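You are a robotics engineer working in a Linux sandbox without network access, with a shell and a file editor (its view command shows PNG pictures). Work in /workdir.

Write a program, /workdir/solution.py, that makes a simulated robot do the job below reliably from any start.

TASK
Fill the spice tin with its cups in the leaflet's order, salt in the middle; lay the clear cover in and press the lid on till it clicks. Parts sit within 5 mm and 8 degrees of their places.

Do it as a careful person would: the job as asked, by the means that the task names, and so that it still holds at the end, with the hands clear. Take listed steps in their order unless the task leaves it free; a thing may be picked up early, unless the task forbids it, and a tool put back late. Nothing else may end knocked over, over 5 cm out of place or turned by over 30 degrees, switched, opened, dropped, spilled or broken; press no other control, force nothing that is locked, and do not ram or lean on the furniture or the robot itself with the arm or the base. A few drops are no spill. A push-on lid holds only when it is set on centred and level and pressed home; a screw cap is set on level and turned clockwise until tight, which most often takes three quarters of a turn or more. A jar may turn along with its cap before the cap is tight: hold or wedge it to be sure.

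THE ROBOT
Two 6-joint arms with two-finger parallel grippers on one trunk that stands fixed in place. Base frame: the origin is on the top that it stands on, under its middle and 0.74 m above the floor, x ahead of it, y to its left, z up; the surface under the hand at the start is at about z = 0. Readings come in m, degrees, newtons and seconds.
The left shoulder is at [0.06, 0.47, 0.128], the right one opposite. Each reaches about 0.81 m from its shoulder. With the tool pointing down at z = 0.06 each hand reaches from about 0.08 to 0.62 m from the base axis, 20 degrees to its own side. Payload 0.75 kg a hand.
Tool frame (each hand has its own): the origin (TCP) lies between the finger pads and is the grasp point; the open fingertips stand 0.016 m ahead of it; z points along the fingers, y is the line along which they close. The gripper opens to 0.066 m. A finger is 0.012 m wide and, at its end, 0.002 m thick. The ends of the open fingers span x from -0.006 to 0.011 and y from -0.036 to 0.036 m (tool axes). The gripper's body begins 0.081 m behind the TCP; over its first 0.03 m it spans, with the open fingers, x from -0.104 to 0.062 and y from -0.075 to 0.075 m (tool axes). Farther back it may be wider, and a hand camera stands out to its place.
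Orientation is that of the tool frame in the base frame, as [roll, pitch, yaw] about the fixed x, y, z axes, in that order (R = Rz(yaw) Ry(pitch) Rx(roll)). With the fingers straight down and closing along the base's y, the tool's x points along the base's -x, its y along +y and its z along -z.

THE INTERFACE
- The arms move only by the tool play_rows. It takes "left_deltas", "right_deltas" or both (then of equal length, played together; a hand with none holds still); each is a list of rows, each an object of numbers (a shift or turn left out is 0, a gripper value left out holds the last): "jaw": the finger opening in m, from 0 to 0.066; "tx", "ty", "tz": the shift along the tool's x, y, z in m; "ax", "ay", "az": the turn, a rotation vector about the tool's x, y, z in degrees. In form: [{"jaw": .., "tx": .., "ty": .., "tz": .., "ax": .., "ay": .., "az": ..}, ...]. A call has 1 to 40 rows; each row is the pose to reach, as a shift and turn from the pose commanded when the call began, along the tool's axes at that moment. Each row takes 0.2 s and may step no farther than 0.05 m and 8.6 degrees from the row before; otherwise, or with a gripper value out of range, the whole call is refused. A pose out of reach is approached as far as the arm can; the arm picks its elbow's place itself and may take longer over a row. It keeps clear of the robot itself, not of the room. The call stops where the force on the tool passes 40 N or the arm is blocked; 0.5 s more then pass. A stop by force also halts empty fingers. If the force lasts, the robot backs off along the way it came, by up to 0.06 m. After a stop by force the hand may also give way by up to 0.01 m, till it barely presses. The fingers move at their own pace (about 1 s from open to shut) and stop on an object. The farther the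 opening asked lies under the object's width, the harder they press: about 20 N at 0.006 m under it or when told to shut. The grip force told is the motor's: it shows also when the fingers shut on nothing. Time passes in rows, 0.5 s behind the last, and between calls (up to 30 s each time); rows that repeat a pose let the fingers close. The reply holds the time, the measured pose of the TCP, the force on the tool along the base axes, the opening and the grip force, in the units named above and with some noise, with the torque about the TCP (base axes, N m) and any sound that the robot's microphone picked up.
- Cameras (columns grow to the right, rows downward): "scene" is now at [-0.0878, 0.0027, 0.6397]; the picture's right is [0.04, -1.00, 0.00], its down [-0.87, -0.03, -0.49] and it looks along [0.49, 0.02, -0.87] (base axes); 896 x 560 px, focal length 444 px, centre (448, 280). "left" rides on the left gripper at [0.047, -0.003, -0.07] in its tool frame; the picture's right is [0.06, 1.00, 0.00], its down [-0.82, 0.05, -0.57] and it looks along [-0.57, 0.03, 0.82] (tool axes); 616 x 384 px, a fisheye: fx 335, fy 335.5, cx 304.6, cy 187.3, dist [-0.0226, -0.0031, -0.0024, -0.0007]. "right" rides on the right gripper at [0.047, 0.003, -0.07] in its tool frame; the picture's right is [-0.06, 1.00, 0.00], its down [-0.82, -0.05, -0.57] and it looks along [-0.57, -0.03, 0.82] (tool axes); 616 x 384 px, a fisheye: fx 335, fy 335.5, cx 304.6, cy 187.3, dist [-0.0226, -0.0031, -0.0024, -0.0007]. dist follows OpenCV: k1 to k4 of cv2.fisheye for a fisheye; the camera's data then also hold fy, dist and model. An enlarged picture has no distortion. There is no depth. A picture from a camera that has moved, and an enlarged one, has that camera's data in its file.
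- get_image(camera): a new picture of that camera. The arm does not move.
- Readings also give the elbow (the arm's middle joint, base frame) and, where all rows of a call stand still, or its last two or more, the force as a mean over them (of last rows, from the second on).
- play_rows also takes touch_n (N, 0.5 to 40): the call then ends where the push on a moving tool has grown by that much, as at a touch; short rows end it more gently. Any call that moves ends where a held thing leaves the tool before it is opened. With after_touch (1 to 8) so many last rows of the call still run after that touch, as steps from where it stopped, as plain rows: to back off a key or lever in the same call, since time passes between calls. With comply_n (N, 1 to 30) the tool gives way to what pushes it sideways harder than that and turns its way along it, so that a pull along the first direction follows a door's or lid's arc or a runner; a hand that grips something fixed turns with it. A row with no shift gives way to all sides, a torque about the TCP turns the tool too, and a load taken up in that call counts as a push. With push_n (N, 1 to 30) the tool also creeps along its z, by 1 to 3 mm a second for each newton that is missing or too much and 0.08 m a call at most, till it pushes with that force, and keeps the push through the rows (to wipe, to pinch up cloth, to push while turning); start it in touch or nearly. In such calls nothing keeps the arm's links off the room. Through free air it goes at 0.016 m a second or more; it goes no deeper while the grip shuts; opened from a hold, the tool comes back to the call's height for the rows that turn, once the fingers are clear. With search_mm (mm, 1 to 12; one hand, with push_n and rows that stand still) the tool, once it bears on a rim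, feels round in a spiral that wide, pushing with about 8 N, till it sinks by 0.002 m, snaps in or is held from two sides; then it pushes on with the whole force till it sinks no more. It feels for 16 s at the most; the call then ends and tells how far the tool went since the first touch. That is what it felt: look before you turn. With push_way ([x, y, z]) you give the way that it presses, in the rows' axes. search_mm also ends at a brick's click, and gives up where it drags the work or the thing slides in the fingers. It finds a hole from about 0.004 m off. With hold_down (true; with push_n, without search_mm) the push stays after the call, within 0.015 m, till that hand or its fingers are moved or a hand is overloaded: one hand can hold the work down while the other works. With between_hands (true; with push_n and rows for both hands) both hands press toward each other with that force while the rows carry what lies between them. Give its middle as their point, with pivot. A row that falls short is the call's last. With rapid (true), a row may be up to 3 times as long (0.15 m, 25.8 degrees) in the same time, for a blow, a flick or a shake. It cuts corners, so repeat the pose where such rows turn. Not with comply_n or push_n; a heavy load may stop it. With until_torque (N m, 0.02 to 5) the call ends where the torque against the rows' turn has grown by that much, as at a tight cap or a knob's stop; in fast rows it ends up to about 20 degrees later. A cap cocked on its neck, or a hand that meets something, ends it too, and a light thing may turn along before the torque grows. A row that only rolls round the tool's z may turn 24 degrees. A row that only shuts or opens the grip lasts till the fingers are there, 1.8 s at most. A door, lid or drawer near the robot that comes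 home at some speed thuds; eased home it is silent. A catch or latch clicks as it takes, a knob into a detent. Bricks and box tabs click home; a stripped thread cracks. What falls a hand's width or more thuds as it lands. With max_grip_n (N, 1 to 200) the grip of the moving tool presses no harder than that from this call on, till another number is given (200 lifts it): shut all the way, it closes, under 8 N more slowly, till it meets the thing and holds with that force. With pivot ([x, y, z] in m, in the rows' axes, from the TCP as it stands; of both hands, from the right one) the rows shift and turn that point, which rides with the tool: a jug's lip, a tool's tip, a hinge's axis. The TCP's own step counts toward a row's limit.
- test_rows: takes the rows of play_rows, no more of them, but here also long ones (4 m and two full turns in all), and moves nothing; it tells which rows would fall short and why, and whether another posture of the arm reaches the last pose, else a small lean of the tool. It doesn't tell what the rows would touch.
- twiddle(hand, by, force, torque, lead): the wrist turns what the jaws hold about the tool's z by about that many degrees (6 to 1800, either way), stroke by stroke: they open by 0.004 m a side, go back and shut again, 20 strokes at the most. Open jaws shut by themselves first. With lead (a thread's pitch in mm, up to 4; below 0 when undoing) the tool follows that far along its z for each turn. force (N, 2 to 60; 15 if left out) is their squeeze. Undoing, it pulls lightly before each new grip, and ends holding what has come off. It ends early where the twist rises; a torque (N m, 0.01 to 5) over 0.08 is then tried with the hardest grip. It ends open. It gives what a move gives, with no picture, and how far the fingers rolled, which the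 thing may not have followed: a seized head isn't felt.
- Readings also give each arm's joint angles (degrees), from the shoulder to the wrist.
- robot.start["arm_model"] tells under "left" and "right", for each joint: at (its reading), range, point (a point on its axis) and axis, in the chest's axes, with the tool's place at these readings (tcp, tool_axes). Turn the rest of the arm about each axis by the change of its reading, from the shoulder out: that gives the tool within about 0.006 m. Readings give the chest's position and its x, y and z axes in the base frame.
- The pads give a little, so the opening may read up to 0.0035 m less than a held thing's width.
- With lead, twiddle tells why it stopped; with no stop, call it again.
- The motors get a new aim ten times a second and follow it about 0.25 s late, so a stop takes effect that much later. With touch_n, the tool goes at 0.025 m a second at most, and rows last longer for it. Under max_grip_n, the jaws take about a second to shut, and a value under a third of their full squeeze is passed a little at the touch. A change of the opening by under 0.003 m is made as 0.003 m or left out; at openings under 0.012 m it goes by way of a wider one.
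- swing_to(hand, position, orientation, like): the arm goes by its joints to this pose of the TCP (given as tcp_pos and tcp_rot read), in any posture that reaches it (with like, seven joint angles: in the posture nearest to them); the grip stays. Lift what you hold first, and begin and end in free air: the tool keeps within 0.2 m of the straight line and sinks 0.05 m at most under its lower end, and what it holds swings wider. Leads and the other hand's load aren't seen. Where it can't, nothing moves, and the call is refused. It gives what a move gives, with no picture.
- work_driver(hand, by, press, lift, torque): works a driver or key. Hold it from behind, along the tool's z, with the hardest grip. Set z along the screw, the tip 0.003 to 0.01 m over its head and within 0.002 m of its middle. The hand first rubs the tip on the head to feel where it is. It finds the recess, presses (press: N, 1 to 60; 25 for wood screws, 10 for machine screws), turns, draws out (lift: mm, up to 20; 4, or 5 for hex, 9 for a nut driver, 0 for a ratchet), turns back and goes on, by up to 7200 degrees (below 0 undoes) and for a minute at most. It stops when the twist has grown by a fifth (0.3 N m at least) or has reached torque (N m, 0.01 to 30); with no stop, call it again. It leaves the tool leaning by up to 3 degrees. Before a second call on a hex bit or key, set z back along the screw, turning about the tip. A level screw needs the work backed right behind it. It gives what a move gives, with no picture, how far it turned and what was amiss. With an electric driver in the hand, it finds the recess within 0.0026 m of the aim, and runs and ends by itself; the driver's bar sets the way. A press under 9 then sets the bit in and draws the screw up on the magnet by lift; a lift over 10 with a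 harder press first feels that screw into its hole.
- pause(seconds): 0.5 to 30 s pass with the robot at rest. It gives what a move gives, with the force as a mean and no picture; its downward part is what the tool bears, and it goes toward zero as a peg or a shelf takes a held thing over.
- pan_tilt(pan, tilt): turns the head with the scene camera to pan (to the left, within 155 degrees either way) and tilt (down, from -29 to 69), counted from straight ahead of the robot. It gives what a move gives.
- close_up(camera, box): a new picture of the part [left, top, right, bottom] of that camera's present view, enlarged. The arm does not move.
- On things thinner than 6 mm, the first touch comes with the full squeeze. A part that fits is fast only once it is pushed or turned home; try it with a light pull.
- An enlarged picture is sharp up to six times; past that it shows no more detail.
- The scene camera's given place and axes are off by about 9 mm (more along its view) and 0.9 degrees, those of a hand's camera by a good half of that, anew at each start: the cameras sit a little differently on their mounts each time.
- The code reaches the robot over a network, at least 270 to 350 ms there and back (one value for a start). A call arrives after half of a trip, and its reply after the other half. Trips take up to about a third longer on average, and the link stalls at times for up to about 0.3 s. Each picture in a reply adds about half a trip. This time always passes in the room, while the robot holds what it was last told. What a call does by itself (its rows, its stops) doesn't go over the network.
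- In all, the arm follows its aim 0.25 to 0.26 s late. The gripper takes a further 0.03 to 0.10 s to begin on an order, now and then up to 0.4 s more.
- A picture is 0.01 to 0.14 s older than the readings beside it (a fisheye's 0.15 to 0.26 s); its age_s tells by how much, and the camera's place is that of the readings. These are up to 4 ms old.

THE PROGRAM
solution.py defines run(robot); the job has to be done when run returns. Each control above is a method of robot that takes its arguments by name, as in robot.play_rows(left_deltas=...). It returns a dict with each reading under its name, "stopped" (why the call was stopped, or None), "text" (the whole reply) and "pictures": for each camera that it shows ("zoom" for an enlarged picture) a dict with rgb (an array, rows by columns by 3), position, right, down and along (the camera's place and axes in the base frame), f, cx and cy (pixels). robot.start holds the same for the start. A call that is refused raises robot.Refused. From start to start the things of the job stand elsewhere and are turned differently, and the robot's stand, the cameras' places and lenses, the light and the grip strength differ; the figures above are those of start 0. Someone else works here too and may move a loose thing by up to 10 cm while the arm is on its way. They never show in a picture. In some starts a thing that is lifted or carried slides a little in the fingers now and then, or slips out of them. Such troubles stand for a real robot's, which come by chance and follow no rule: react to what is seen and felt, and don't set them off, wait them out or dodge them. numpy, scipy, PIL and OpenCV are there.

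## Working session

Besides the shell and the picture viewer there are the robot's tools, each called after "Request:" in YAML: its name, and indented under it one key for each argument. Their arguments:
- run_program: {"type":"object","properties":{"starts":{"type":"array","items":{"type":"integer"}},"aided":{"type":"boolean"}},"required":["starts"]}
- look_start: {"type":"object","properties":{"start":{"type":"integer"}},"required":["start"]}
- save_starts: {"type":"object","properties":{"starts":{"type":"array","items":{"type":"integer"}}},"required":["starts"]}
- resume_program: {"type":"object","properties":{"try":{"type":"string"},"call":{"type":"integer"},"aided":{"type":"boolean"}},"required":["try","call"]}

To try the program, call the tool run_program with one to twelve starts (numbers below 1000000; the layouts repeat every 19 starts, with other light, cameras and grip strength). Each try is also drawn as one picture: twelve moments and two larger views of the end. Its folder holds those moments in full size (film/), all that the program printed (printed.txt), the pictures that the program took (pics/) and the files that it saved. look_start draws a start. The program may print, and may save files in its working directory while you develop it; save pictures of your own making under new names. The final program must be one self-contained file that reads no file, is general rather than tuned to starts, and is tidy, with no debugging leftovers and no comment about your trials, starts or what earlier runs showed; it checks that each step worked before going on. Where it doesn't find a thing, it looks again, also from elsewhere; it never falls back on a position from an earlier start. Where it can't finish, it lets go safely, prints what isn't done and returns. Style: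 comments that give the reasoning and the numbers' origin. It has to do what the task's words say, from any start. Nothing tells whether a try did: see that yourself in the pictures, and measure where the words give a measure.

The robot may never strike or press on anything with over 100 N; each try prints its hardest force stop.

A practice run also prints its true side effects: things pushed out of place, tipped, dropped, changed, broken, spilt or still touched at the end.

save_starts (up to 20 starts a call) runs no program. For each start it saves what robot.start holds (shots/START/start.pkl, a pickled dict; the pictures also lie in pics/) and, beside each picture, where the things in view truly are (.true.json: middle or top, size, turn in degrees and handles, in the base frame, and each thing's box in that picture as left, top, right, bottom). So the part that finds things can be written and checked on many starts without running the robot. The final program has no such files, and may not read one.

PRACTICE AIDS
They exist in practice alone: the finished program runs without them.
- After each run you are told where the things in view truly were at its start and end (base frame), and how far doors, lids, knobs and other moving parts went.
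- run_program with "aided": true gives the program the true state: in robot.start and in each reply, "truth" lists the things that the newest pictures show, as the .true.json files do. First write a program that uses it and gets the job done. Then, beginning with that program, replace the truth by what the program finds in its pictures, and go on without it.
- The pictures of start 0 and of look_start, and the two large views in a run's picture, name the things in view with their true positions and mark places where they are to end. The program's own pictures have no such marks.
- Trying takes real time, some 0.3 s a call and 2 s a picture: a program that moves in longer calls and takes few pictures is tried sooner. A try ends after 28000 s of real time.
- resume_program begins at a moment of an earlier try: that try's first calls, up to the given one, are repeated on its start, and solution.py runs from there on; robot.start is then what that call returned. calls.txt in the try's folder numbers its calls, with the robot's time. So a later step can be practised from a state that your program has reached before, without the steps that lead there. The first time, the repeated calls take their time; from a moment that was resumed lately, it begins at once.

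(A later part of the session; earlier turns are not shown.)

```bash
cd /workdir && wc -l src/* && cat b.sh && cat ed.py && cat src/p1*.py src/p2*.py
```

```text
  227 src/p1_base.py
  263 src/p2_vision.py
  409 src/p3_arm.py
  112 src/p4_plan.py
  322 src/p5_scene.py
  391 src/p6_job.py
 1724 total
#!/bin/bash
cat src/p*.py devtail.py ${1:-tail_job.py} > solution.py; python -m pyflakes solution.py 2>/dev/null | grep -v redefinition | head; python -c "import ast;ast.parse(open('solution.py').read())"

def edit(f,*pairs):
    s=open(f).read()
    for a,b in pairs:
        assert s.count(a)==1,(f,s.count(a),a)
        s=s.replace(a,b)
    open(f,'w').write(s)
def cut(f,a,b,new):
    s=open(f).read(); i=s.index(a); j=s.index(b,i) if b else len(s)
    open(f,'w').write(s[:i]+new+s[j:])
P1,P2,P3,P4,P5,P6=('src/p%s.py'%n for n in('1_base','2_vision','3_arm','4_plan','5_scene','6_job'))
"""Fill the spice tin with its cups, lay the clear cover in and press the lid on.

All parts are round and of known size, so one picture of a rim gives a part's
whole pose.  The scene camera finds the parts and checks each step.  A hand's
camera measures a part before it is gripped, how it sits in the fingers, and
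the tin before the part goes in.

Lengths are in m, angles in degrees.  Poses are 4 x 4 matrices in the "world":
the base frame as the scene camera sees it, levelled on the tin's rim.
"""
import copy
from collections import Counter
from dataclasses import dataclass, replace
from itertools import islice, product

import cv2
import numpy as np
from scipy.ndimage import gaussian_filter1d, maximum_filter
from scipy.optimize import least_squares, linear_sum_assignment
from scipy.spatial.transform import Rotation


class Trouble(Exception):
    """A step did not work; after a new look it may be tried again."""


# ---------------------------------------------------------------- geometry

X, Y, Z = np.eye(3)


def norm(v):
    return np.linalg.norm(v, axis=-1)


def unit(v):
    return v / norm(v)[..., None]


def turn(vector):
    return Rotation.from_rotvec(vector, degrees=True).as_matrix()


def turn_of(matrix):
    return Rotation.from_matrix(matrix[:3, :3]).as_rotvec(degrees=True)


def spin(angles, axis):
    """The turn about an axis by one angle, or by each of several."""
    return turn(np.multiply.outer(angles, axis))


def toward(angle):
    """The level unit vector at this angle from the x axis."""
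    a = np.radians(angle)
    return np.stack([np.cos(a), np.sin(a), 0 * a], -1)


def heading_of(v):
    return np.degrees(np.arctan2(v[..., 1], v[..., 0]))


def between(u, v):
    return np.degrees(np.arctan2(norm(np.cross(u, v)), u @ v))


def align(u, v):
    """The least turn that takes the unit vector u to v."""
    return turn(unit(np.cross(u, v) + 1e-12 * Y) * between(u, v))


def pose(position=(0, 0, 0), axes=np.eye(3)):
    T = np.tile(np.eye(4), axes.shape[:-2] + (1, 1))
    T[..., :3, :3], T[..., :3, 3] = axes, position
    return T


def about(pivot, axes):
    """The motion that turns about a point."""
    return pose(pivot - axes @ pivot, axes)


def apply(T, points):
    """Points moved by a pose, or by each of a stack of poses."""
    shift = T[:, None, :3, 3] if T.ndim == 3 else T[:3, 3]
    return points @ T[..., :3, :3].swapaxes(-1, -2) + shift


inverse = np.linalg.inv


def down(heading, lean=0):
    """Tool axes with the fingers down.  The hand camera looks along the
    heading; a positive lean points the fingers that way, the wrist behind."""
    return spin(heading, Z) @ spin(180 - lean, Y)


# ---------------------------------------------------------------- the parts

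@dataclass(frozen=True)
class Shape:
    height: float
    radius: float
    grip_width: float
    least: float        # the least quality of a fit that shows it; the clear cover is faint
    rings: tuple        # circles seen from above: depth under the top, inner and outer radius
    wall: tuple = ()    # radius and depth of a cylinder that shows under the top


# Sizes of this tin set, measured in close-ups.  Cover and lid are held by their knobs.
TIN = Shape(0.062, 0.0915, 0, 0.45, ((0, 0.0889, 0.0915),))
CUP = Shape(0.038, 0.0285, 0.057, 0.32, ((0, 0.027, 0.0285),), (0.0278, 0.0365))
COVER = Shape(0.018, 0.0874, 0.016, 0.25, ((0, 0.008, 0.008), (0.015, 0.0874, 0.0874)), (0.008, 0.015))
LID = Shape(0.034, 0.092, 0.028, 0.33, ((0, 0.014, 0.014), (0.024, 0.0748, 0.0748), (0.024, 0.092, 0.092)))
LID_SKIRT = 0.007       # how far the shut lid reaches into the tin
TIN_BORE = TIN.rings[0][1]
TIN_FLOOR = 0.004
RING = (TIN_BORE + CUP.radius) / 2      # halfway between the middle cup and the wall
BOARD_HALF = np.array([0.155, 0.34])
BOARD_TOP = 0.012
LEAFLET_HALF = 0.22     # it stands behind the board's middle


@dataclass(frozen=True)
class Part:
    shape: Shape
    top: np.ndarray     # middle of its rim, or of its knob's top
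    axis: np.ndarray

    @property
    def foot(self):
        return self.top - self.shape.height * self.axis

    @property
    def middle(self):
        return (self.top + self.foot) / 2

    @property
    def tilt(self):
        return between(self.axis, Z)

    @property
    def lowest(self):
        return min(self.top[2], self.foot[2]) - self.shape.radius * norm(self.axis[:2])

    def flipped(self):
        return Part(self.shape, self.foot, -self.axis)

    def moved(self, T):
        return Part(self.shape, apply(T, self.top), T[:3, :3] @ self.axis)

    def circle(self, radius, depth=0, count=48):
        spokes = toward(np.arange(count) * 360 / count) @ align(Z, self.axis).T
        return self.top - depth * self.axis + radius * spokes

    def opaque(self):
        """Points round each convex piece that hides what is behind it.  Of the tin only
        the rim is given; the lid is a steel ring round a window."""
        depth, _, outer = self.shape.rings[-1]
        pieces = []
        if self.shape is not TIN:
            pieces += [np.vstack([self.circle(self.shape.grip_width / 2, d) for d in (0, self.shape.height)])]
        if self.shape in (TIN, LID):
            inner, lower = (TIN_BORE - 0.001, 0.002) if self.shape is TIN else (LID.rings[1][1], LID.height)
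            band = np.stack([self.circle(radius, d) for radius in (inner, outer) for d in (depth, lower)], 1)
            pieces += [np.vstack([band[k - 1], band[k]]) for k in range(len(band))]
        return pieces

    def gap(self, points, within=False):
        """How far the points are from the part; negative inside it.  The tin counts as solid or,
        from `within`, as a hole in something solid: so nothing can straddle its thin wall."""
        up = (points - self.top) @ self.axis
        out = norm(points - self.top - up[..., None] * self.axis)
        gaps = []
        for depth, inner, outer in self.shape.rings:
            side = inner - out if within else out - outer
            above = np.maximum(up + depth, -up - self.shape.height)
            gaps.append(np.where((side > 0) & (above > 0), np.hypot(side, above), np.maximum(side, above)))
        return np.min(gaps, 0)

    def ring(self, depth, inner, outer, count):
        points = self.circle((inner + outer) / 2, depth, count)
        spokes = unit(points - points.mean(0))
        return Outline(points, np.cross(self.axis, spokes), spokes * (outer - inner) / 2)

    def outline(self, count=96):
        return Outline.join([self.ring(*ring, count if ring[2] > 0.02 else count // 3) for ring in self.shape.rings])

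    def outline_from(self, eye):
        """A rim looks the same for two tilts; the wall's foot and sides tell them apart."""
        if not self.shape.wall:
            return self.outline()
        radius, depth = self.shape.wall
        foot = self.ring(depth, radius, radius, 96 if radius > 0.02 else 48)
        facing = ((foot.points - foot.points.mean(0)) * (eye - foot.points)).sum(1) > 0
        sides = [Outline.edge(point, point + 0.85 * depth * self.axis, 12)
                 for point in foot.points[facing != np.roll(facing, 1)]]
        over = (eye - self.top) @ self.axis     # a fallen cup may show its foot, or neither end
        return Outline.join([self.outline() if over > 0 else self.outline().only(facing),
                             foot if over < -depth else foot.only(facing), *sides])


@dataclass(frozen=True)
class Outline:
    """Points on lines that show in a picture.  A line is a band, such as a rim's
    top, that reaches by `half` to either side; for a plain edge that is zero."""
    points: np.ndarray
    along: np.ndarray
    half: np.ndarray

    @staticmethod
    def join(lines):
        return Outline(*(np.vstack([getattr(line, name) for line in lines])
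                         for name in ("points", "along", "half")))

    @staticmethod
    def edge(a, b, count):
        points = np.linspace(a, b, count + 2)[1:-1]
        return Outline(points, np.tile(unit(points[1] - points[0]), (count, 1)), 0 * points)

    def only(self, keep):
        return Outline(self.points[keep], self.along[keep], self.half[keep])

    def moved(self, T):
        return Outline(apply(T, self.points), self.along @ T[:3, :3].T, self.half @ T[:3, :3].T)


# ---------------------------------------------------------------- pictures

class View:
    """A picture and the pose of its camera."""

    def __init__(self, picture, place):
        self.place = place
        self.focal = np.array([picture["f"], picture.get("fy", picture["f"])])
        self.centre = np.array([picture["cx"], picture["cy"]]) - 0.5   # OpenCV counts from pixel middles
        self.fisheye = picture["dist"] if picture.get("model") == "fisheye" else None
        self.image = cv2.GaussianBlur(picture["rgb"].astype(np.float32), (0, 0), 0.7)

    @staticmethod
    def given_place(picture):
        axes = np.array([picture["right"], picture["down"], picture["along"]]).T
        return pose(picture["position"], Rotation.from_matrix(axes).as_matrix())

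    @property
    def eye(self):
        return self.place[:3, 3]

    def project(self, points):
        p = (points - self.eye) @ self.place[:3, :3]
        if self.fisheye is None:
            return p[..., :2] / p[..., 2:] * self.focal + self.centre
        off = norm(p[..., :2]) + 1e-12
        angle = np.minimum(np.arctan2(off, p[..., 2]), 1.4)   # the polynomial folds back farther out
        bent = angle * np.polyval([*self.fisheye[::-1], 1], angle ** 2)
        return p[..., :2] * (bent / off)[..., None] * self.focal + self.centre

    def sample(self, pixels):
        """Colours at a 2-D array of pixels; NaN outside the picture and where it is masked."""
        u = pixels.astype(np.float32)
        return cv2.remap(self.image, u[..., 0], u[..., 1], cv2.INTER_LINEAR,
                         borderMode=cv2.BORDER_CONSTANT, borderValue=(np.nan,) * 3)

    def colours(self, points):
        return self.sample(self.project(points)[None])[0]

    def mask(self, *bodies):
        """Blank out what the convex bodies round these sets of points hide, and 3 pixels more."""
        hidden = np.zeros(self.image.shape[:2], np.uint8)
        for points in bodies:
            cv2.fillConvexPoly(hidden, cv2.convexHull(np.rint(self.project(points)).astype(np.int32)), 1)
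        self.image[cv2.dilate(hidden, np.ones((7, 7))) > 0] = np.nan


def grain(colours):
    """Camera noise grows with the root of the brightness; this is 1 at a middle grey."""
    return np.sqrt(colours.mean(-1, keepdims=True) + 20) / 10


def contrast(colour_steps):
    return np.nan_to_num(norm(colour_steps)) / np.sqrt(3)


PIXEL_STEP = 0.5
FULL_SUPPORT = 1.6      # what a point gets from a sharp edge at each side of its band


def edges_across(view, pixels, normals, reach):
    """Edges that cross short lines through the pixels squarely: for each the
    line's index, the place along it, and a weight from 0 to 1."""
    places = np.arange(-reach, reach + 1e-6, PIXEL_STEP)
    lines = pixels[:, None] + places[None, :, None] * normals[:, None]
    sideways = 1.2 * normals[:, None, ::-1] * [1, -1]
    left, middle, right = (view.sample(lines + k * sideways) for k in (-1, 0, 1))
    mean = (left + middle + right) / 3
    slope = np.gradient(mean, PIXEL_STEP, axis=1) / grain(mean)
    across, along = contrast(slope), contrast((right - left) / 2.4 / grain(mean))
    before, here, after = across[:, :-2], across[:, 1:-1], across[:, 2:]
    # 1.2 grey levels a pixel is just over the noise.
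    i, j = np.nonzero((here > before) & (here >= after) & (before > 0) & (after > 0)
                      & (here > 1.2) & (along[:, 1:-1] < 0.5 * here + 0.5))
    a, b, c = before[i, j], here[i, j], after[i, j]
    peak = places[j + 1] + PIXEL_STEP * 0.5 * (a - c) / (a - 2 * b + c)
    return i, peak, b / (b + 3)


def likely_steps(slopes, index, offset, weight, x, span):
    """Steps in a fit's unknowns x that take many points on to edges, as (score, step,
    support).  A step moves the points by slopes @ step; edge k lies offset[k] pixels
    from point index[k].  Steps are drawn through random picks of edges, and refined."""
    count, free = slopes.shape
    rows = slopes[index]
    tolerance = max(0.6, span / 14)
    steps = np.zeros((1, free))
    if span > 3:
        bins = int(2 * span / PIXEL_STEP) + 3

        def bin_of(value):
            return np.clip(np.rint((value + span) / PIXEL_STEP).astype(int) + 1, 0, bins - 1)

        votes = np.zeros((count, bins))
        np.add.at(votes, (index, bin_of(offset)), weight)
        blur = tolerance / PIXEL_STEP
        votes = np.minimum(2.5 * blur * gaussian_filter1d(votes, blur, axis=1, mode="constant"), FULL_SUPPORT)
        chance = votes[index, bin_of(offset)] ** 2 * weight
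        picks = np.random.default_rng(0).choice(len(index), (1000, free), p=chance / chance.sum())
        A = rows[picks].transpose(0, 2, 1) / tolerance
        drawn = np.linalg.solve(A @ A.transpose(0, 2, 1) + np.eye(free),
                                A @ offset[picks][..., None] / tolerance - x[:, None])[..., 0]
        scores = votes[np.arange(count), bin_of(drawn @ slopes.T)].sum(1) - ((x + drawn) ** 2).sum(1) / 2
        steps = np.vstack([steps, drawn[np.argsort(-scores)[:24:2]]])
    for width in tolerance * np.array([2, 1.5, 1, 1, 1, 1]):
        agree = weight * np.exp(-((offset - steps @ rows.T) / width) ** 2 / 2)
        weighted = rows.T * agree[:, None] / width ** 2
        steps = np.linalg.solve(weighted @ rows + np.eye(free), (weighted @ offset - x)[..., None])[..., 0]
    supports = [np.minimum(np.bincount(index, row, count), FULL_SUPPORT) for row in agree]
    return [(support.sum() - ((x + step) ** 2).sum() / 2, step, support) for step, support in zip(steps, supports)]


def fit(view, outline, pivot, doubt, reach, axes=np.eye(3), rivals=4):
    """The rigid motion that takes the outline on to the picture's edges, and its
    quality: the points' mean support by edges, from 0 to 1.

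    doubt: how far it may be off (one sigma), as three shifts along the axes and
    three turns about them.  reach: how far to look, in pixels.  Each round looks
    nearer.  A near miss, such as the spice's edge taken for the rim, scores well
    from afar; so several rivals, and the guess itself, stay in the running.
    """
    basis = (np.kron(np.eye(2), axes) * doubt)[:, np.array(doubt) > 0]
    guess = np.zeros(basis.shape[1])

    def motion(x):
        step = basis @ x
        return pose(step[:3]) @ about(pivot, turn(step[3:]))

    def pixels(x, offset=0):
        return view.project(apply(motion(x), outline.points + offset))

    def normals_at(x):
        return unit(pixels(x, 1e-5 * outline.along) - pixels(x) + 1e-12)[:, ::-1] * [1, -1]

    def improve(x, span):
        middle, normals = pixels(x), normals_at(x)
        half = ((pixels(x, outline.half) - middle) * normals).sum(1)
        slopes = np.stack([((pixels(x + 1e-3 * e) - middle) * normals).sum(1) * 1e3 for e in np.eye(len(x))], 1)
        i, place, weight = edges_across(view, middle, normals, np.ceil(span + abs(half).max() + 2))
        # An edge may be either side of a band.  Steel mirrors its surroundings, so the band may be
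        # light or dark; but its outer side, against the room, shows more surely than its inner.
        index, offset, weight = np.r_[i, i], np.r_[place - half[i], place + half[i]], np.r_[weight, 0.7 * weight]
        near = abs(offset) <= span
        if near.sum() < 10:
            return [(-np.inf, x, 0 * half, middle)]
        return [(score, x + step, support, middle + normals * (slopes @ step)[:, None]) for score, step, support
                in likely_steps(slopes, index[near], offset[near], weight[near], x, span)]

    best = []
    for span in [reach / 2.5 ** k for k in range(4) if reach / 2.5 ** k > 3] + [3, 2]:
        starts = [entry[1] for entry in best] + ([guess] if span > 2 else [])
        best = []
        for entry in sorted((entry for x in starts for entry in improve(x, span)), key=lambda entry: -entry[0]):
            if len(best) < rivals and all(norm(entry[3] - other[3]).mean() > max(0.5, span / 20) for other in best):
                best.append(entry)
    _, x, support, _ = best[0]
    seen = ~np.isnan(view.sample(pixels(x)[None])[0, :, 0])
    # An outline counts for less if it is mostly out of sight, or if its edges run one way only, as wood grain does.
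    mean = support[seen].sum() / max(seen.sum(), 0.25 * len(seen))
    shares = (normals_at(x)[seen] @ toward(np.arange(0, 180, 22.5))[:, :2].T) ** 2
    weakest = (support[seen] @ shares / (shares.sum(0) + 1e-9)).min()
    return motion(x), np.sqrt(mean * min(weakest, mean)) / FULL_SUPPORT


def past(tin, eye, points):
    """Which points the tin's wall does not hide."""
    share = np.maximum((tin.top[2] - points[:, 2]) / (eye[2] - points[:, 2]), 0)
    rays = points + np.linspace(0, 1, 8)[:, None, None] * share[:, None] * (eye - points)
    radii = norm((rays - tin.top)[..., :2])
    return (radii.max(0) < TIN_BORE - 0.001) | (radii.min(0) > TIN.radius) | (share == 0)


def fit_part(view, part, shift, tilt, reach, tin=None):
    """The part where the picture shows it, and the fit's quality.  shift (one number or
    three) and tilt are the doubt; reach is in m at the part.  A tin may hide some of it."""
    outline = part.outline_from(view.eye)
    shown = past(tin, view.eye, outline.points) if tin else np.ones(len(outline.points), bool)
    if shown.mean() < 0.2:
        return part, 0
    axes = np.eye(3) if part.tilt < 45 else align(Z, part.axis)
    motion, quality = fit(view, outline.only(shown), part.top, [*np.broadcast_to(shift, 3), tilt, tilt, 0],
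                          reach * view.focal[0] / norm(part.top - view.eye), axes)
    return part.moved(motion), quality * min(shown.mean() / 0.5, 1)


class TopView:
    """A picture laid out on a level plane, to search it for outlines."""
    CELL = 0.0015
    WAYS = 8

    def __init__(self, view, low, high, z):
        self.eye, self.z, self.low = view.eye, z, np.array(low[:2])
        xs, ys = (np.arange(a, b, self.CELL) for a, b in zip(low[:2], high[:2]))
        self.grid = np.stack(np.broadcast_arrays(xs[:, None], ys[None], z), -1)
        image = view.sample(view.project(self.grid))
        dx, dy = np.gradient(image, axis=(0, 1)) / grain(image)
        # How sharp an edge runs each way, less the mean nearby: so wood grain
        # and chequered cloth, which have edges all over, count for little.
        self.edges = []
        for c, s, _ in toward(np.arange(self.WAYS) * 180 / self.WAYS):
            sharp = np.maximum(contrast(c * dy - s * dx) - 1.5 * contrast(c * dx + s * dy) - 0.5, 0)
            edge = cv2.dilate((sharp / (sharp + 3)).astype(np.float32), np.ones((2, 2)), anchor=(0, 0))
            edge = cv2.blur(edge, (2, 2))
            self.edges.append(edge - cv2.blur(edge, (17, 17)))

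    def match(self, outline):
        """For each cell, how well the outline matches with its origin there.  Its
        lengthwise and crosswise lines must both match; a long edge alone is no match."""
        totals, counts = np.zeros((2, *self.grid.shape[:2])), np.zeros(2)
        eye = (self.eye[:2] - self.low) / self.CELL
        sight = self.grid.mean((0, 1)) - self.eye
        for point, along in zip(outline.points, outline.along):
            way = int(np.rint(heading_of(along - along[2] / sight[2] * sight) / 180 * self.WAYS)) % self.WAYS
            scale = (self.eye[2] - self.z) / (self.eye[2] - self.z - point[2])   # parallax
            row, column = eye + (point[:2] / self.CELL - eye) * scale
            crosswise = int(1 <= 4 * way / self.WAYS < 3)
            counts[crosswise] += 1
            totals[crosswise] += cv2.warpAffine(self.edges[way], np.array([[scale, 0, column], [0, scale, row]]),
                                                self.grid.shape[1::-1],
                                                flags=cv2.INTER_NEAREST | cv2.WARP_INVERSE_MAP)
        means = totals / np.maximum(counts, 1)[:, None, None]
        return 0.75 * means.min(0) + 0.25 * means.max(0)

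    def peaks(self, outlines, count):
        """The best matches of any of the outlines, as (score, place, which outline)."""
        scores = np.array([self.match(outline) for outline in outlines])
        best = scores.max(0)
        cells = np.argwhere((best == maximum_filter(best, 15)) & (best > 0))
        cells = sorted(map(tuple, cells), key=lambda cell: -best[cell])[:count]
        return [(best[cell], self.grid[cell], scores[:, cell[0], cell[1]].argmax()) for cell in cells]


def search(view, shape, low, high, count, heights, axes=(Z,), doubt=(0.006, 4)):
    """Parts of this shape between two corners, with their top near one of the heights and
    their axis near one of the axes: the best `count` as (quality, part), the best first."""
    top_view = TopView(view, np.array(low[:2]) - shape.radius, np.array(high[:2]) + shape.radius, heights[0])
    guesses = [Part(shape, (z - heights[0]) * Z, axis) for z, axis in product(heights, axes)]
    found = []
    for _, place, which in top_view.peaks([guess.outline(36) for guess in guesses], count):
        part, quality = fit_part(view, guesses[which].moved(pose(place)), *doubt, doubt[0])
        found.append((quality, part))
    return sorted(found, key=lambda entry: -entry[0])


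def leaning(tilts, ways):
    return [spin(tilt, toward(way)) @ Z for tilt in tilts for way in np.arange(ways) * 360 / ways]


def search_fallen(view, shape, point, reach):
    """Rough matches for a part that lies any way up within reach of a point, the best first."""
    centre = np.r_[point[:2], 0.05]
    top_view = TopView(view, centre - reach - shape.radius, centre + reach + shape.radius, centre[2])
    axes = leaning([10, 20, 30], 12)
    if shape is CUP:    # most lie flat, and then look the same both ways round
        axes = leaning([22], 8) + leaning([45, 68], 16) + leaning([90], 48)[:24]
    found = []
    for rise, axis in product((-0.02, 0.005, 0.03), [Z] + axes):
        guess = Part(shape, rise * Z + shape.height / 2 * axis, axis)
        outline = guess.outline_from(view.eye - centre).only(slice(None, None, 3))
        found += [(score, guess.moved(pose(place))) for score, place, _ in top_view.peaks([outline], 3)]
    return [part for _, part in sorted(found, key=lambda entry: -entry[0])]
```

```bash
cd /workdir && cat src/p3*.py src/p4*.py
```

```text
# ---------------------------------------------------------------- the arms

WIDE_OPEN = 0.066
FINGER_END = 0.016      # along the tool's z
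# The middle of the 10 mm of finger pad that hold a part, in tool axes.
PAD = np.array([0.0035, 0, 0.011])


def finger(opening, side, heights):
    """Corners of one finger's cross-sections at these heights over its end, in tool
    axes.  It is a wedge, 11 x 2 mm at its end; the slopes are from its silhouette."""
    inner = opening / 2 + 0.001
    return np.array([[x, side * y, FINGER_END - h] for h in heights
                     for x in (-0.002 - 0.3 * h, 0.0087 + 0.225 * h)
                     for y in (inner, inner + 0.002 + 0.33 * h)])


def finger_points(opening):
    heights = np.r_[0:0.016:0.002, 0.016:0.066:0.005]
    return np.vstack([finger(opening, side, heights) for side in (1, -1)])


# Points on the gripper's rail, its camera, the bracket opposite and the wrist, in tool axes.
BODY = np.array([*product((-0.025, 0.025), np.linspace(-0.075, 0.075, 7), (-0.081, -0.11, -0.14)),
                 *product([0.062], (-0.022, 0.022), np.linspace(-0.062, -0.17, 5)),
                 *product([-0.105], (-0.022, 0.022), np.linspace(-0.09, -0.195, 5)),
                 *product((-0.03, 0.03), (-0.03, 0.03), (-0.17, -0.2, -0.23))])
CLEAR = BOARD_TOP + TIN.height + 0.016      # all sweeps of the hand keep over this height


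def width_of(held):
    """How wide a part is between the fingers, given in tool axes."""
    return held.shape.height if abs(held.axis[1]) > 0.7 else held.shape.grip_width


def fingertip_outline(opening):
    """The three edges of each fingertip that the hand's camera sees against the room."""
    edges = []
    for side in (1, -1):
        y = side * (opening / 2 + 0.001)
        back, front = np.array([-0.002, y, FINGER_END]), np.array([0.0087, y, FINGER_END])
        rib = front + side * 0.0015 * Y
        edges += [Outline.edge(back, front, 12),
                  Outline.edge(back, back + 0.014 * np.array([-0.17, 0, -1]), 12),
                  Outline.edge(rib, rib + 0.014 * np.array([0.225, side * 0.33, -1]), 12)]
    return Outline.join(edges)


class Linkage:
    """Kinematics of one arm: waist, shoulder, elbow and a three-axis wrist.
    The angles are the waist's heading, the upper arm's rise, the elbow's bend,
    and the wrist's roll, pitch and roll."""

    def __init__(self, model, chest):
        shoulder, elbow, wrist = np.array(model["point"])[[1, 3, 5]]
        self.shoulder = shoulder + chest
        self.upper, self.fore, self.hand = norm(np.diff([shoulder, elbow, wrist, model["tcp"]], axis=0))

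    @staticmethod
    def _links(waist, rise, bend):
        upper = spin(waist, Z) @ spin(-rise, Y)
        return upper, upper @ spin(bend, Y)

    def pose_at(self, angles):
        upper, fore = self._links(*angles[:3])
        hand = fore @ Rotation.from_euler("XYX", angles[3:], degrees=True).as_matrix()
        return pose(self.shoulder + (self.upper * upper + self.fore * fore + self.hand * hand) @ X,
                    hand @ spin(90, Y))

    def wrist(self, T):
        """The wrist's centre, counted from the shoulder."""
        return T[..., :3, 3] - self.hand * T[..., :3, 2] - self.shoulder

    def angles_at(self, T):
        w = self.wrist(T)
        cosine = (norm(w) ** 2 - self.upper ** 2 - self.fore ** 2) / (2 * self.upper * self.fore)
        bend = np.arccos(np.clip(cosine, -1, 1))
        rise = (np.arctan2(w[..., 2], norm(w[..., :2]))
                + np.arctan2(self.fore * np.sin(bend), self.upper + self.fore * np.cos(bend)))
        arm = [heading_of(w), np.degrees(rise), np.degrees(bend)]
        hand = self._links(*arm)[1].swapaxes(-1, -2) @ T[..., :3, :3] @ spin(-90, Y)
        return np.concatenate([np.stack(arm, -1), Rotation.from_matrix(hand).as_euler("XYX", degrees=True)], -1)

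    def to_polar(self, T):
        """The wrist's heading and radius, the tool's height, and its yaw from that
        heading, its lean and its side tilt.  Straight lines in these keep a cup
        level and the wrist in reach, and never roll it through its stop."""
        w = self.wrist(T)
        axes = spin(-heading_of(w), Z) @ T[:3, :3] @ spin(180, Y)
        return np.r_[heading_of(w), norm(w[:2]), T[2, 3], Rotation.from_matrix(axes).as_euler("ZYX", degrees=True)]

    def from_polar(self, c):
        axes = spin(c[0], Z) @ Rotation.from_euler("ZYX", c[3:], degrees=True).as_matrix() @ spin(180, Y)
        hand = self.hand * axes[:, 2]
        height = c[2] - hand[2] - self.shoulder[2]
        radius = min(c[1], np.sqrt((self.upper + self.fore - 0.003) ** 2 - height ** 2))
        return pose(self.shoulder + radius * toward(c[0]) + height * Z + hand, axes)


class Arm:
    """One arm with its camera, steered by true poses in the world."""
    # A joint is taken to reverse only for more than its stick-slip jumps.
    DEADBAND = np.array([0.06, 0.3, 0.15, 0.1, 0.1, 0.2])
    # Feedback is bounded, so that a blocked hand presses with a few newtons only.
    TRIM_LIMIT = np.array([0.6, 1.2, 1.2, 1, 1, 1])

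    def __init__(self, robot, side):
        self.robot, self.side = robot, side
        self.link = Linkage(robot.start["arm_model"][side], robot.start["chest position"])
        self.inward = -np.sign(self.link.shoulder[1])
        self.offsets, self.shift = np.zeros(6), np.zeros(3)     # true less read; see calibrate
        self.calibrated = self.clicked = False
        self.way, self.trim = np.zeros(6), np.zeros(6)
        self.held = None                                        # the part in the fingers, in tool axes
        self.shunned = []                                       # poses at which something went wrong
        self.given_mount = inverse(self._take(robot.start)) @ View.given_place(robot.start["pictures"][side])
        self.mount = self.given_mount
        self.aim = self._likely_aim()

    def _take(self, reply):
        axes = Rotation.from_euler("xyz", reply[self.side + "_tcp_rot"], degrees=True).as_matrix()
        reading = pose(reply[self.side + "_tcp_pos"], axes)
        self.angles = self.link.angles_at(reading)
        self.opening = reply[self.side + "_opening"]
        self.push = reply[self.side + "_ft_force"][2]       # friction shows in it with up to 5 N
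        return reading

    def _likely_aim(self):
        return self.link.pose_at(self.angles + self._lag(self.angles))

    def pose_at(self, angles):
        return pose(self.shift) @ self.link.pose_at(angles + self.offsets)

    def angles_at(self, T):
        return self.link.angles_at(pose(-self.shift) @ T) - self.offsets

    @property
    def pose(self):
        return self.pose_at(self.angles)

    def strain(self, poses):
        """For each pose, how near it is to the arm's limits: 0 for easy, inf for out of reach."""
        waist, rise, bend, _, pitch, roll = self.angles_at(poses).T
        roll = abs(roll) + 6 / np.maximum(toward(pitch)[:, 1], 0.2)     # a straight wrist rolls far for a slight turn
        hand = apply(poses, np.vstack([BODY, PAD])) - self.shift - self.link.shoulder
        from_base = np.where(hand[..., 2] < 0.07, norm(hand[..., :2]), 1).min(1)
        # Value, where it begins to count, and limit.  The limits lie a little inside the joints'
        # ranges; the waist swings inward by 76 degrees, and the arm's own base is 0.11 m in radius.
        limits = [(-bend, -50, -18), (waist * self.inward, 66, 74.5), (-waist * self.inward, 20, 60),
                  (-rise, -20, -12), (bend, 130, 155), (pitch, 110, 122), (-pitch, -30, -15),
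                  (roll, 66, 171), (-from_base, -0.16, -0.115)]
        shares = np.array([np.maximum(value - easy, 0) / (limit - easy) for value, easy, limit in limits])
        costs = np.where(shares.max(0) > 1, np.inf, (shares ** 2).sum(0))
        for T in self.shunned:
            alike = (poses[:, :3, :3] * T[:3, :3]).sum((1, 2)) > 1 + 2 * np.cos(np.radians(25))
            costs += 2 * (alike & (norm(poses[:, :3, 3] - T[:3, 3]) < 0.1))
        return costs

    # ---- moving

    def _lag(self, angles):
        """How far the soft joints stay behind their aims: by the arm's weight, and
        by friction against the way they last turned.  Both grow with the radius."""
        radius = self.link.upper * toward(angles[1])[0] + self.link.fore * toward(angles[1] - angles[2])[0]
        sag = np.array([0, 2.7 * radius - 0.15, -0.5, 0, 0, 0])
        friction = np.array([0.18, 1.55 * radius, 0.42, 0.15, 0.25, 0.12])
        return sag + self.way * friction

    def play(self, aims, jaw=None, **options):
        """Command these poses in turn, in rows within the interface's limits."""
        steps = [self.aim]
        for aim in aims:
            start = steps[-1]
            change = inverse(start) @ aim
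            shift, angle = change[:3, 3], turn_of(change)
            count = int(max(norm(shift) / 0.045, norm(angle) / 8.2)) + 1
            steps += [start @ pose(shift * k / count, turn(angle * k / count)) for k in range(1, count + 1)]
        for first in range(1, len(steps), 40):
            chunk = steps[first:first + 40]
            rows = []
            for aim in chunk:
                change = inverse(self.aim) @ aim
                rows.append(dict(zip(("tx", "ty", "tz", "ax", "ay", "az"),
                                     map(float, np.r_[change[:3, 3], turn_of(change)]))))
                if jaw is not None:
                    rows[-1]["jaw"] = float(jaw)
            reply = self.robot.play_rows(**{self.side + "_deltas": rows}, **options)
            self._take(reply)
            self.clicked |= any(word in reply["text"].partition("heard:")[2] for word in ("snap", "click"))
            self.aim = chunk[-1]
            if reply["stopped"] or "out of reach" in reply["text"]:     # the later rows were not played
                self.aim = self._likely_aim()
                break
        return reply

    def follow(self, poses):
        """Pass through true poses, aiming ahead of each joint by its lag."""
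        aims, turned_at = [], self.angles
        last_way = self.way
        # A joint without weight on it keeps its place best with its aim in the middle of its play.
        self.way = self.way * [0, 1, 1, 0, 0, 0]
        for T in poses:
            angles = self.angles_at(T)
            turned = abs(angles - turned_at) > self.DEADBAND
            self.way = np.where(turned, np.sign(angles - turned_at), self.way)
            turned_at = np.where(turned, angles, turned_at)
            aims.append(self.link.pose_at(angles + self._lag(angles) + self.trim * (self.way == last_way)))
        self.trim = self.trim * (self.way == last_way)
        reply = self.play(aims)
        if reply["stopped"]:
            raise Trouble(f"the {self.side} arm was {reply['stopped']}")

    def step(self, T, pace=0.008):
        """A short straight move, by `pace` a row; what it misses by trims the next."""
        start = self.pose
        change = inverse(start) @ T
        count = int(max(norm(change[:3, 3]) / pace, norm(turn_of(change)) / 5)) + 1
        self.follow([start @ pose(change[:3, 3] * s, turn(turn_of(change) * s))
                     for s in np.arange(1, count + 1) / count])
        self.trim = np.clip(self.trim + 0.6 * (self.angles_at(T) - self.angles), -self.TRIM_LIMIT, self.TRIM_LIMIT)

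    def ease(self, T, back=Z, aside=0.0012, stride=0.03):
        """Come down to a pose along the line from `back`, in steps that shrink, since the
        joints' friction lets each miss by some 3 mm in height.  Ends within `aside` of
        the line if it can.  Returns the height left, which is large if the way was blocked."""
        point = PAD if self.held is None else self.held.foot

        def miss():
            off = apply(self.pose, point) - apply(T, point)
            return off[2] / back[2], norm(off - off[2] / back[2] * back)

        stalls = there = 0
        for _ in range(20):
            height, off_line = miss()
            there += height < 0.002
            if abs(height) < 0.002 and off_line < aside or there > 4:
                break
            left = max(min(0.3 * height, height - 0.005), height - stride, 0)
            self.step(pose(left * back) @ T)
            stalls = stalls + 1 if height > 0.002 and height - miss()[0] < 0.001 else 0
            if stalls > 2 or self.push > 10 and miss()[0] > left + 0.002:
                self.trim = np.zeros(6)     # blocked: stop pressing
                self.follow([self.pose])
                break
        return miss()[0]

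    def press(self, force):
        """Press down till something clicks, or with this force.  The arm is a spring
        of about 1 N/mm, so its command is lowered bit by bit, and then taken back."""
        touching = self.aim
        for depth in np.arange(0.004, 0.08, 0.004):
            if self.clicked or self.push > force or self.play([pose(-depth * Z) @ touching])["stopped"]:
                break
        self.play([touching])

    def sweep(self, start, end, upright=0):
        """Poses along a sweep round the shoulder that starts and ends gently, and does its rising
        early and its sinking late.  With `upright`, the hand straightens up on the way."""
        a, b = (self.link.to_polar(pose(-self.shift) @ T) for T in (start, end))
        length = np.hypot(np.radians(b[0] - a[0]) * max(a[1], b[1]), norm((b - a)[1:3]))
        count = int(max(length / 0.022, abs(b[0] + b[3] - a[0] - a[3]) / 5, norm((b - a)[4:]) / 4)) + 3
        poses = []
        for s in (1 - np.cos(np.pi * np.arange(1, count + 1) / count)) / 2:
            c = a + s * (b - a)
            c[2] = a[2] + (b[2] - a[2]) * (s ** 3 if b[2] < a[2] else 1 - (1 - s) ** 3)
            c[4:] *= 1 - upright * np.sin(np.pi * s)
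            poses.append(pose(self.shift) @ self.link.from_polar(c))
        return poses

    def route(self, start, end):
        """Straight up till the whole hand is over the tin, across, and straight down."""
        hand = np.vstack([BODY, finger_points(self.opening)])
        up, down_to = ([pose(rise * Z) @ T for rise in np.linspace(0, lift, int(np.ceil(lift / 0.012)) + 1)]
                       for T in (start, end) for lift in [max(CLEAR - apply(T, hand)[:, 2].min(), 0)])
        across = self.sweep(up[-1], down_to[-1])
        pitches = self.angles_at(np.array(across))[:, 4]
        if pitches.max() > 122 or pitches.min() < 12:       # the wrist cannot keep that lean all the way
            across = self.sweep(up[-1], down_to[-1], 1)
        return up[1:] + across + down_to[-2::-1]

    def travel(self, T):
        self.trim = np.zeros(6)
        self.follow(self.route(self.pose, T))
        miss = norm((self.pose - T)[:3, 3])
        if miss > 0.03:
            raise Trouble(f"the {self.side} arm stayed {miss * 1000:.0f} mm short of its goal")

    def rest_pose(self):
        """Straight ahead of its shoulder, the arm hides nothing from the scene camera."""
        return pose(self.link.shoulder * [1, 1, 0] + [0.25, 0, 0.21], down(0))

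    def swing_to_rest(self):
        """A swing takes an absolute pose, so after it the command is known exactly."""
        rest = self.rest_pose()
        try:
            self._take(self.robot.swing_to(
                hand=self.side, position=rest[:3, 3].tolist(), like=[0, -20, 0, 115, 0, 85, 0],
                orientation=Rotation.from_matrix(rest[:3, :3]).as_euler("xyz", degrees=True).tolist()))
            self.aim = rest
        except self.robot.Refused:
            self.travel(rest)

    def set_jaw(self, opening):
        self.play([self.aim], jaw=opening)

    def holds(self):
        """Whether the fingers still stand as wide as the part; the pads give by up to 3.5 mm."""
        if self.held is not None and self.opening < width_of(self.held) - 0.006:
            self.held = None
        return self.held is not None

    # ---- seeing

    def snap(self):
        picture = self.robot.get_image(camera=self.side)["pictures"][self.side]
        self.angles = self.link.angles_at(View.given_place(picture) @ inverse(self.given_mount))
        return picture

    def viewpoints(self, point, distance, wishes):
        """Easy poses that show a point from this far, each as near as it can be to a wished heading and lean."""
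        ahead = heading_of(point - self.link.shoulder)
        headings, leans = np.array(list(product(ahead + np.arange(-120, 121, 10), range(-30, 21, 5)))).T
        axes = down(headings, leans)
        sight = self.mount[:3, 3] + distance * (spin(8, Y) @ self.mount[:3, 2])     # a little over the fingertips
        poses = pose(point - axes @ sight, axes)
        good = (self.strain(poses) < 1.5) & (poses[:, 2, 3] > BOARD_TOP + TIN.height + 0.06)
        misses = [np.hypot(((headings - heading + 180) % 360 - 180) / 2, leans - lean) for heading, lean in wishes]
        return [poses[good][k] for k in dict.fromkeys(miss[good].argmin() for miss in misses if good.any())]

    def finger_pieces(self, T):
        """The fingers in short pieces, since the fisheye bends their edges."""
        return [apply(T, finger(self.opening, side, (height, height + 0.012)))
                for side in (1, -1) for height in np.arange(0, 0.07, 0.012)]

    def view(self, picture, angles, masked=True):
        """A picture taken at these joint readings, with the fingers masked out."""
        T = self.pose_at(angles)
        view = View(picture, T @ self.mount)
        if masked:
            view.mask(*self.finger_pieces(T))
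        return view

    def look(self, masked=True):
        return self.view(self.snap(), self.angles, masked)


# ---------------------------------------------------------------- calibration

def find_mount(arm, pictures):
    """Where the camera sits on the hand, from the fingertips.  They are black and
    keep their place, so the brightest of several pictures shows them cleanly."""
    view = View({**pictures[0], "rgb": np.max([picture["rgb"] for picture in pictures], 0)}, arm.given_mount)
    motion, quality = fit(view, fingertip_outline(arm.opening), view.eye,
                          [0.005, 0.005, 0.008, 0.5, 0.5, 0.5], 50, view.place[:3, :3], rivals=10)
    if quality < 0.4:
        raise Trouble(f"the {arm.side} fingertips were not made out")
    return inverse(motion) @ arm.given_mount


def solve_offsets(arm, tin, sightings):
    """Joint offsets, the shoulder's shift and the camera's turn that best explain
    the sightings: (joint readings, the tin in the camera's axes).  Returns the
    median miss.  The doubts follow the errors that the robot's description gives."""
    doubt = np.r_[1, 0.7, 0.7, 3, 2, 2.5, 0.015, 0.015, 0.008, 0.5, 0.5, 0.5]
    mount = arm.mount

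    def misses(x):
        values = x * doubt
        arm.offsets, arm.shift = values[:6], values[6:9]
        arm.mount = about(PAD, turn(values[9:])) @ mount
        seen = [part.moved(arm.pose_at(angles) @ arm.mount) for angles, part in sightings]
        return np.array([np.r_[part.top - tin.top, np.cross(part.axis, tin.axis)[:2]] for part in seen])

    noise = np.array([0.0007] * 3 + [np.radians(0.5)] * 2)

    def residuals(x):
        scaled = (misses(x) / noise).ravel()
        return np.r_[scaled / (1 + scaled ** 2 / 9) ** 0.25, x]     # a stray sighting counts for less

    return np.median(norm(misses(least_squares(residuals, np.zeros(len(doubt))).x)[:, :3]))


def calibrate(arm, tin):
    """The readings are some millimetres and degrees off the truth.  Look at the tin
    from several sides, and solve for the errors."""
    arm.offsets, arm.shift, arm.mount = np.zeros(6), np.zeros(3), arm.given_mount
    shots, sightings = [], []
    ahead = heading_of(tin.top - arm.link.shoulder)
    wishes = np.array([(0, 5), (65, -12), (110, -20), (-20, -20), (-65, -10), (-110, -20)]) + [ahead, 0]
    for T in arm.viewpoints(tin.top, 0.25, wishes):
        arm.travel(T)
        shots.append((arm.snap(), arm.angles))
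    if not shots:
        raise Trouble(f"the {arm.side} hand cannot get round the tin to look at it")
    arm.mount = find_mount(arm, [picture for picture, _ in shots])
    heights = tin.top[2] + np.array([0, -0.008, 0.008, -0.016, 0.016])
    for picture, angles in shots:
        view = arm.view(picture, angles)
        for quality, seen in search(view, TIN, tin.top - 0.06, tin.top + 0.06, 2, heights, doubt=(0.012, 4))[:1]:
            if quality > 0.45:
                sightings.append((angles, seen.moved(inverse(view.place))))
    if len(sightings) < 4:
        raise Trouble(f"the {arm.side} hand saw the tin only {len(sightings)} times")
    miss = solve_offsets(arm, tin, sightings)
    if miss > 0.002:
        raise Trouble(f"the {arm.side} hand's views of the tin disagree by {miss * 1000:.1f} mm")
    arm.calibrated = True


# ---------------------------------------------------------------- planning

HOVER = 0.06            # the hand looks at a part from this far back
CARRY_FOOT = 0.102      # carried parts clear the tin's rim by 28 mm
HEADINGS = np.arange(-180, 180, 5.0)
FALLEN = 40             # a cup that leans by more lies on its side, or on its head


def hold(shape, lean, ahead, depth):
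    """A part in tool axes, gripped across its axis.  The fingers lean against the axis,
    and the middle of their pads lies ahead of it and under the part's top by so much."""
    to_tool = down(0, lean).T
    return Part(shape, PAD + to_tool @ [-ahead, 0, depth], to_tool @ Z)


def holds_for(part):
    """The holds to choose from, each with what it costs.  A lean adds reach, keeps the fingers
    off the tin's wall, and lets a fallen cup be stood up.  An offset or shallow grip keeps them
    off the next cups.  Where a lying cup leaves no room at its sides, it is taken by its ends."""
    holds = []
    for lean in [*range(-20, 36, 5), *range(-35, -136, -10), *range(45, 136, 10)]:
        if part.shape is not CUP:
            variants = {(0, 0.0055): 0}
        elif -20 <= lean <= 35:
            variants = {(0, 0.015): 0, (0, 0.01): 0.4, (0, 0.0065): 1, (0.003, 0.0055): 1.5, (-0.003, 0.0055): 1.5}
        else:
            variants = {(0.003 * np.sign(lean), depth): 1 for depth in (0.01, 0.019)}
        holds += [(hold(part.shape, lean, ahead, depth), cost + 0.5 * (lean < 0))    # the camera sees less then
                  for (ahead, depth), cost in variants.items()
                  if ahead * lean >= 0 and abs(abs(lean) - part.tilt) < 70]
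    if part.shape is CUP and part.tilt > FALLEN:
        holds += [(Part(CUP, PAD + 0.018 * Z + CUP.height / 2 * axis, axis), 2) for axis in (Y, -Y)]
    return holds


def hand_for(part, held, heading):
    """The pose (or poses) of a hand that holds `held` just where `part` is."""
    upright = align(down(0) @ held.axis, Z) @ down(0)
    axes = align(Z, part.axis) @ spin(heading, Z) @ upright
    return pose(part.top - axes @ held.top, axes)


class Stop:
    """One end of a move: the named part as it stands there, and what stands round it."""

    def __init__(self, scene, name, part, drops=(0,)):
        self.scene, self.name, self.part = scene, name, part
        self.drops = drops      # how far over its place it may be let go
        self.in_tin = part.shape is CUP and inside(scene.tin, part)
        # Where it is, at carrying height, on its way in or out.  It passes the tin's rim well inside it.
        level = part if part.tilt > FALLEN else replace(part, axis=Z)
        inward = 0.25 * self.in_tin * (scene.tin.middle - part.middle)
        self.above = level.moved(pose([*inward[:2], max(CARRY_FOOT - level.lowest, 0.02)]))

    def opening(self, held):
        """Between the cups in the tin there is room for 2 mm a side only."""
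        return min(width_of(held) + (0.004 if self.in_tin and self.part.tilt < FALLEN else 0.02), WIDE_OPEN)

    def gaps(self, points):
        """For each set of points, how near it comes to anything else."""
        return self.scene.gaps(self.name, self.part, points).min(1)

    def costs(self, arm, held, drop):
        """For each heading, how awkward it is to stand here with this hold."""
        poses = pose(drop * Z) @ hand_for(self.part, held, HEADINGS)
        hovers = poses @ pose(-HOVER * Z)
        slant = np.degrees(np.arccos(np.clip(-poses[:, 2, 2], -1, 1)))
        costs = np.maximum(arm.strain(poses), arm.strain(hand_for(self.above, held, HEADINGS)))
        costs += drop / 0.006 + (slant / 42) ** 2
        costs[np.isinf(arm.strain(hovers)) | (slant > 60)] = np.inf
        possible = np.isfinite(costs)
        if possible.any():
            gaps = np.minimum(self.gaps(apply(poses[possible], finger_points(self.opening(held)))),
                              self.gaps(np.hstack([apply(T[possible], BODY) for T in (poses, hovers)])) - 0.008)
            ample, least = (0.004, -0.001) if self.in_tin else (0.012, 0.001)
            tight = np.maximum(ample - gaps, 0) / (ample - least)
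            costs[possible] += np.where(tight > 1, np.inf, 6 * tight ** 2)
        return costs

    def best(self, arm, held):
        """The least cost of standing here with this hold, and its heading and drop."""
        costs = np.array([self.costs(arm, held, drop) for drop in self.drops])
        drop, heading = np.unravel_index(costs.argmin(), costs.shape)
        return costs.min(), HEADINGS[heading], self.drops[drop]

    def takes(self, arms, holds=None):
        """The ways to take the part from here, the easiest first."""
        takes = []
        for arm, (held, extra) in product(arms, holds or holds_for(self.part)):
            cost, heading, _ = self.best(arm, held)
            if np.isfinite(cost):
                takes.append(Take(cost + extra, self, arm, held, heading))
        return sorted(takes, key=lambda take: take.cost)

    def easiest(self, takes):
        """The take after which the part is put down here most easily, with the cost of both; or None."""
        chosen, least = None, np.inf
        for take in takes:
            if take.cost < least and (cost := take.cost + self.best(take.arm, take.held)[0]) < least:
                chosen, least = replace(take, cost=cost), cost
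        return chosen


@dataclass
class Take:
    cost: float
    source: Stop
    arm: Arm
    held: Part
    heading: float
```

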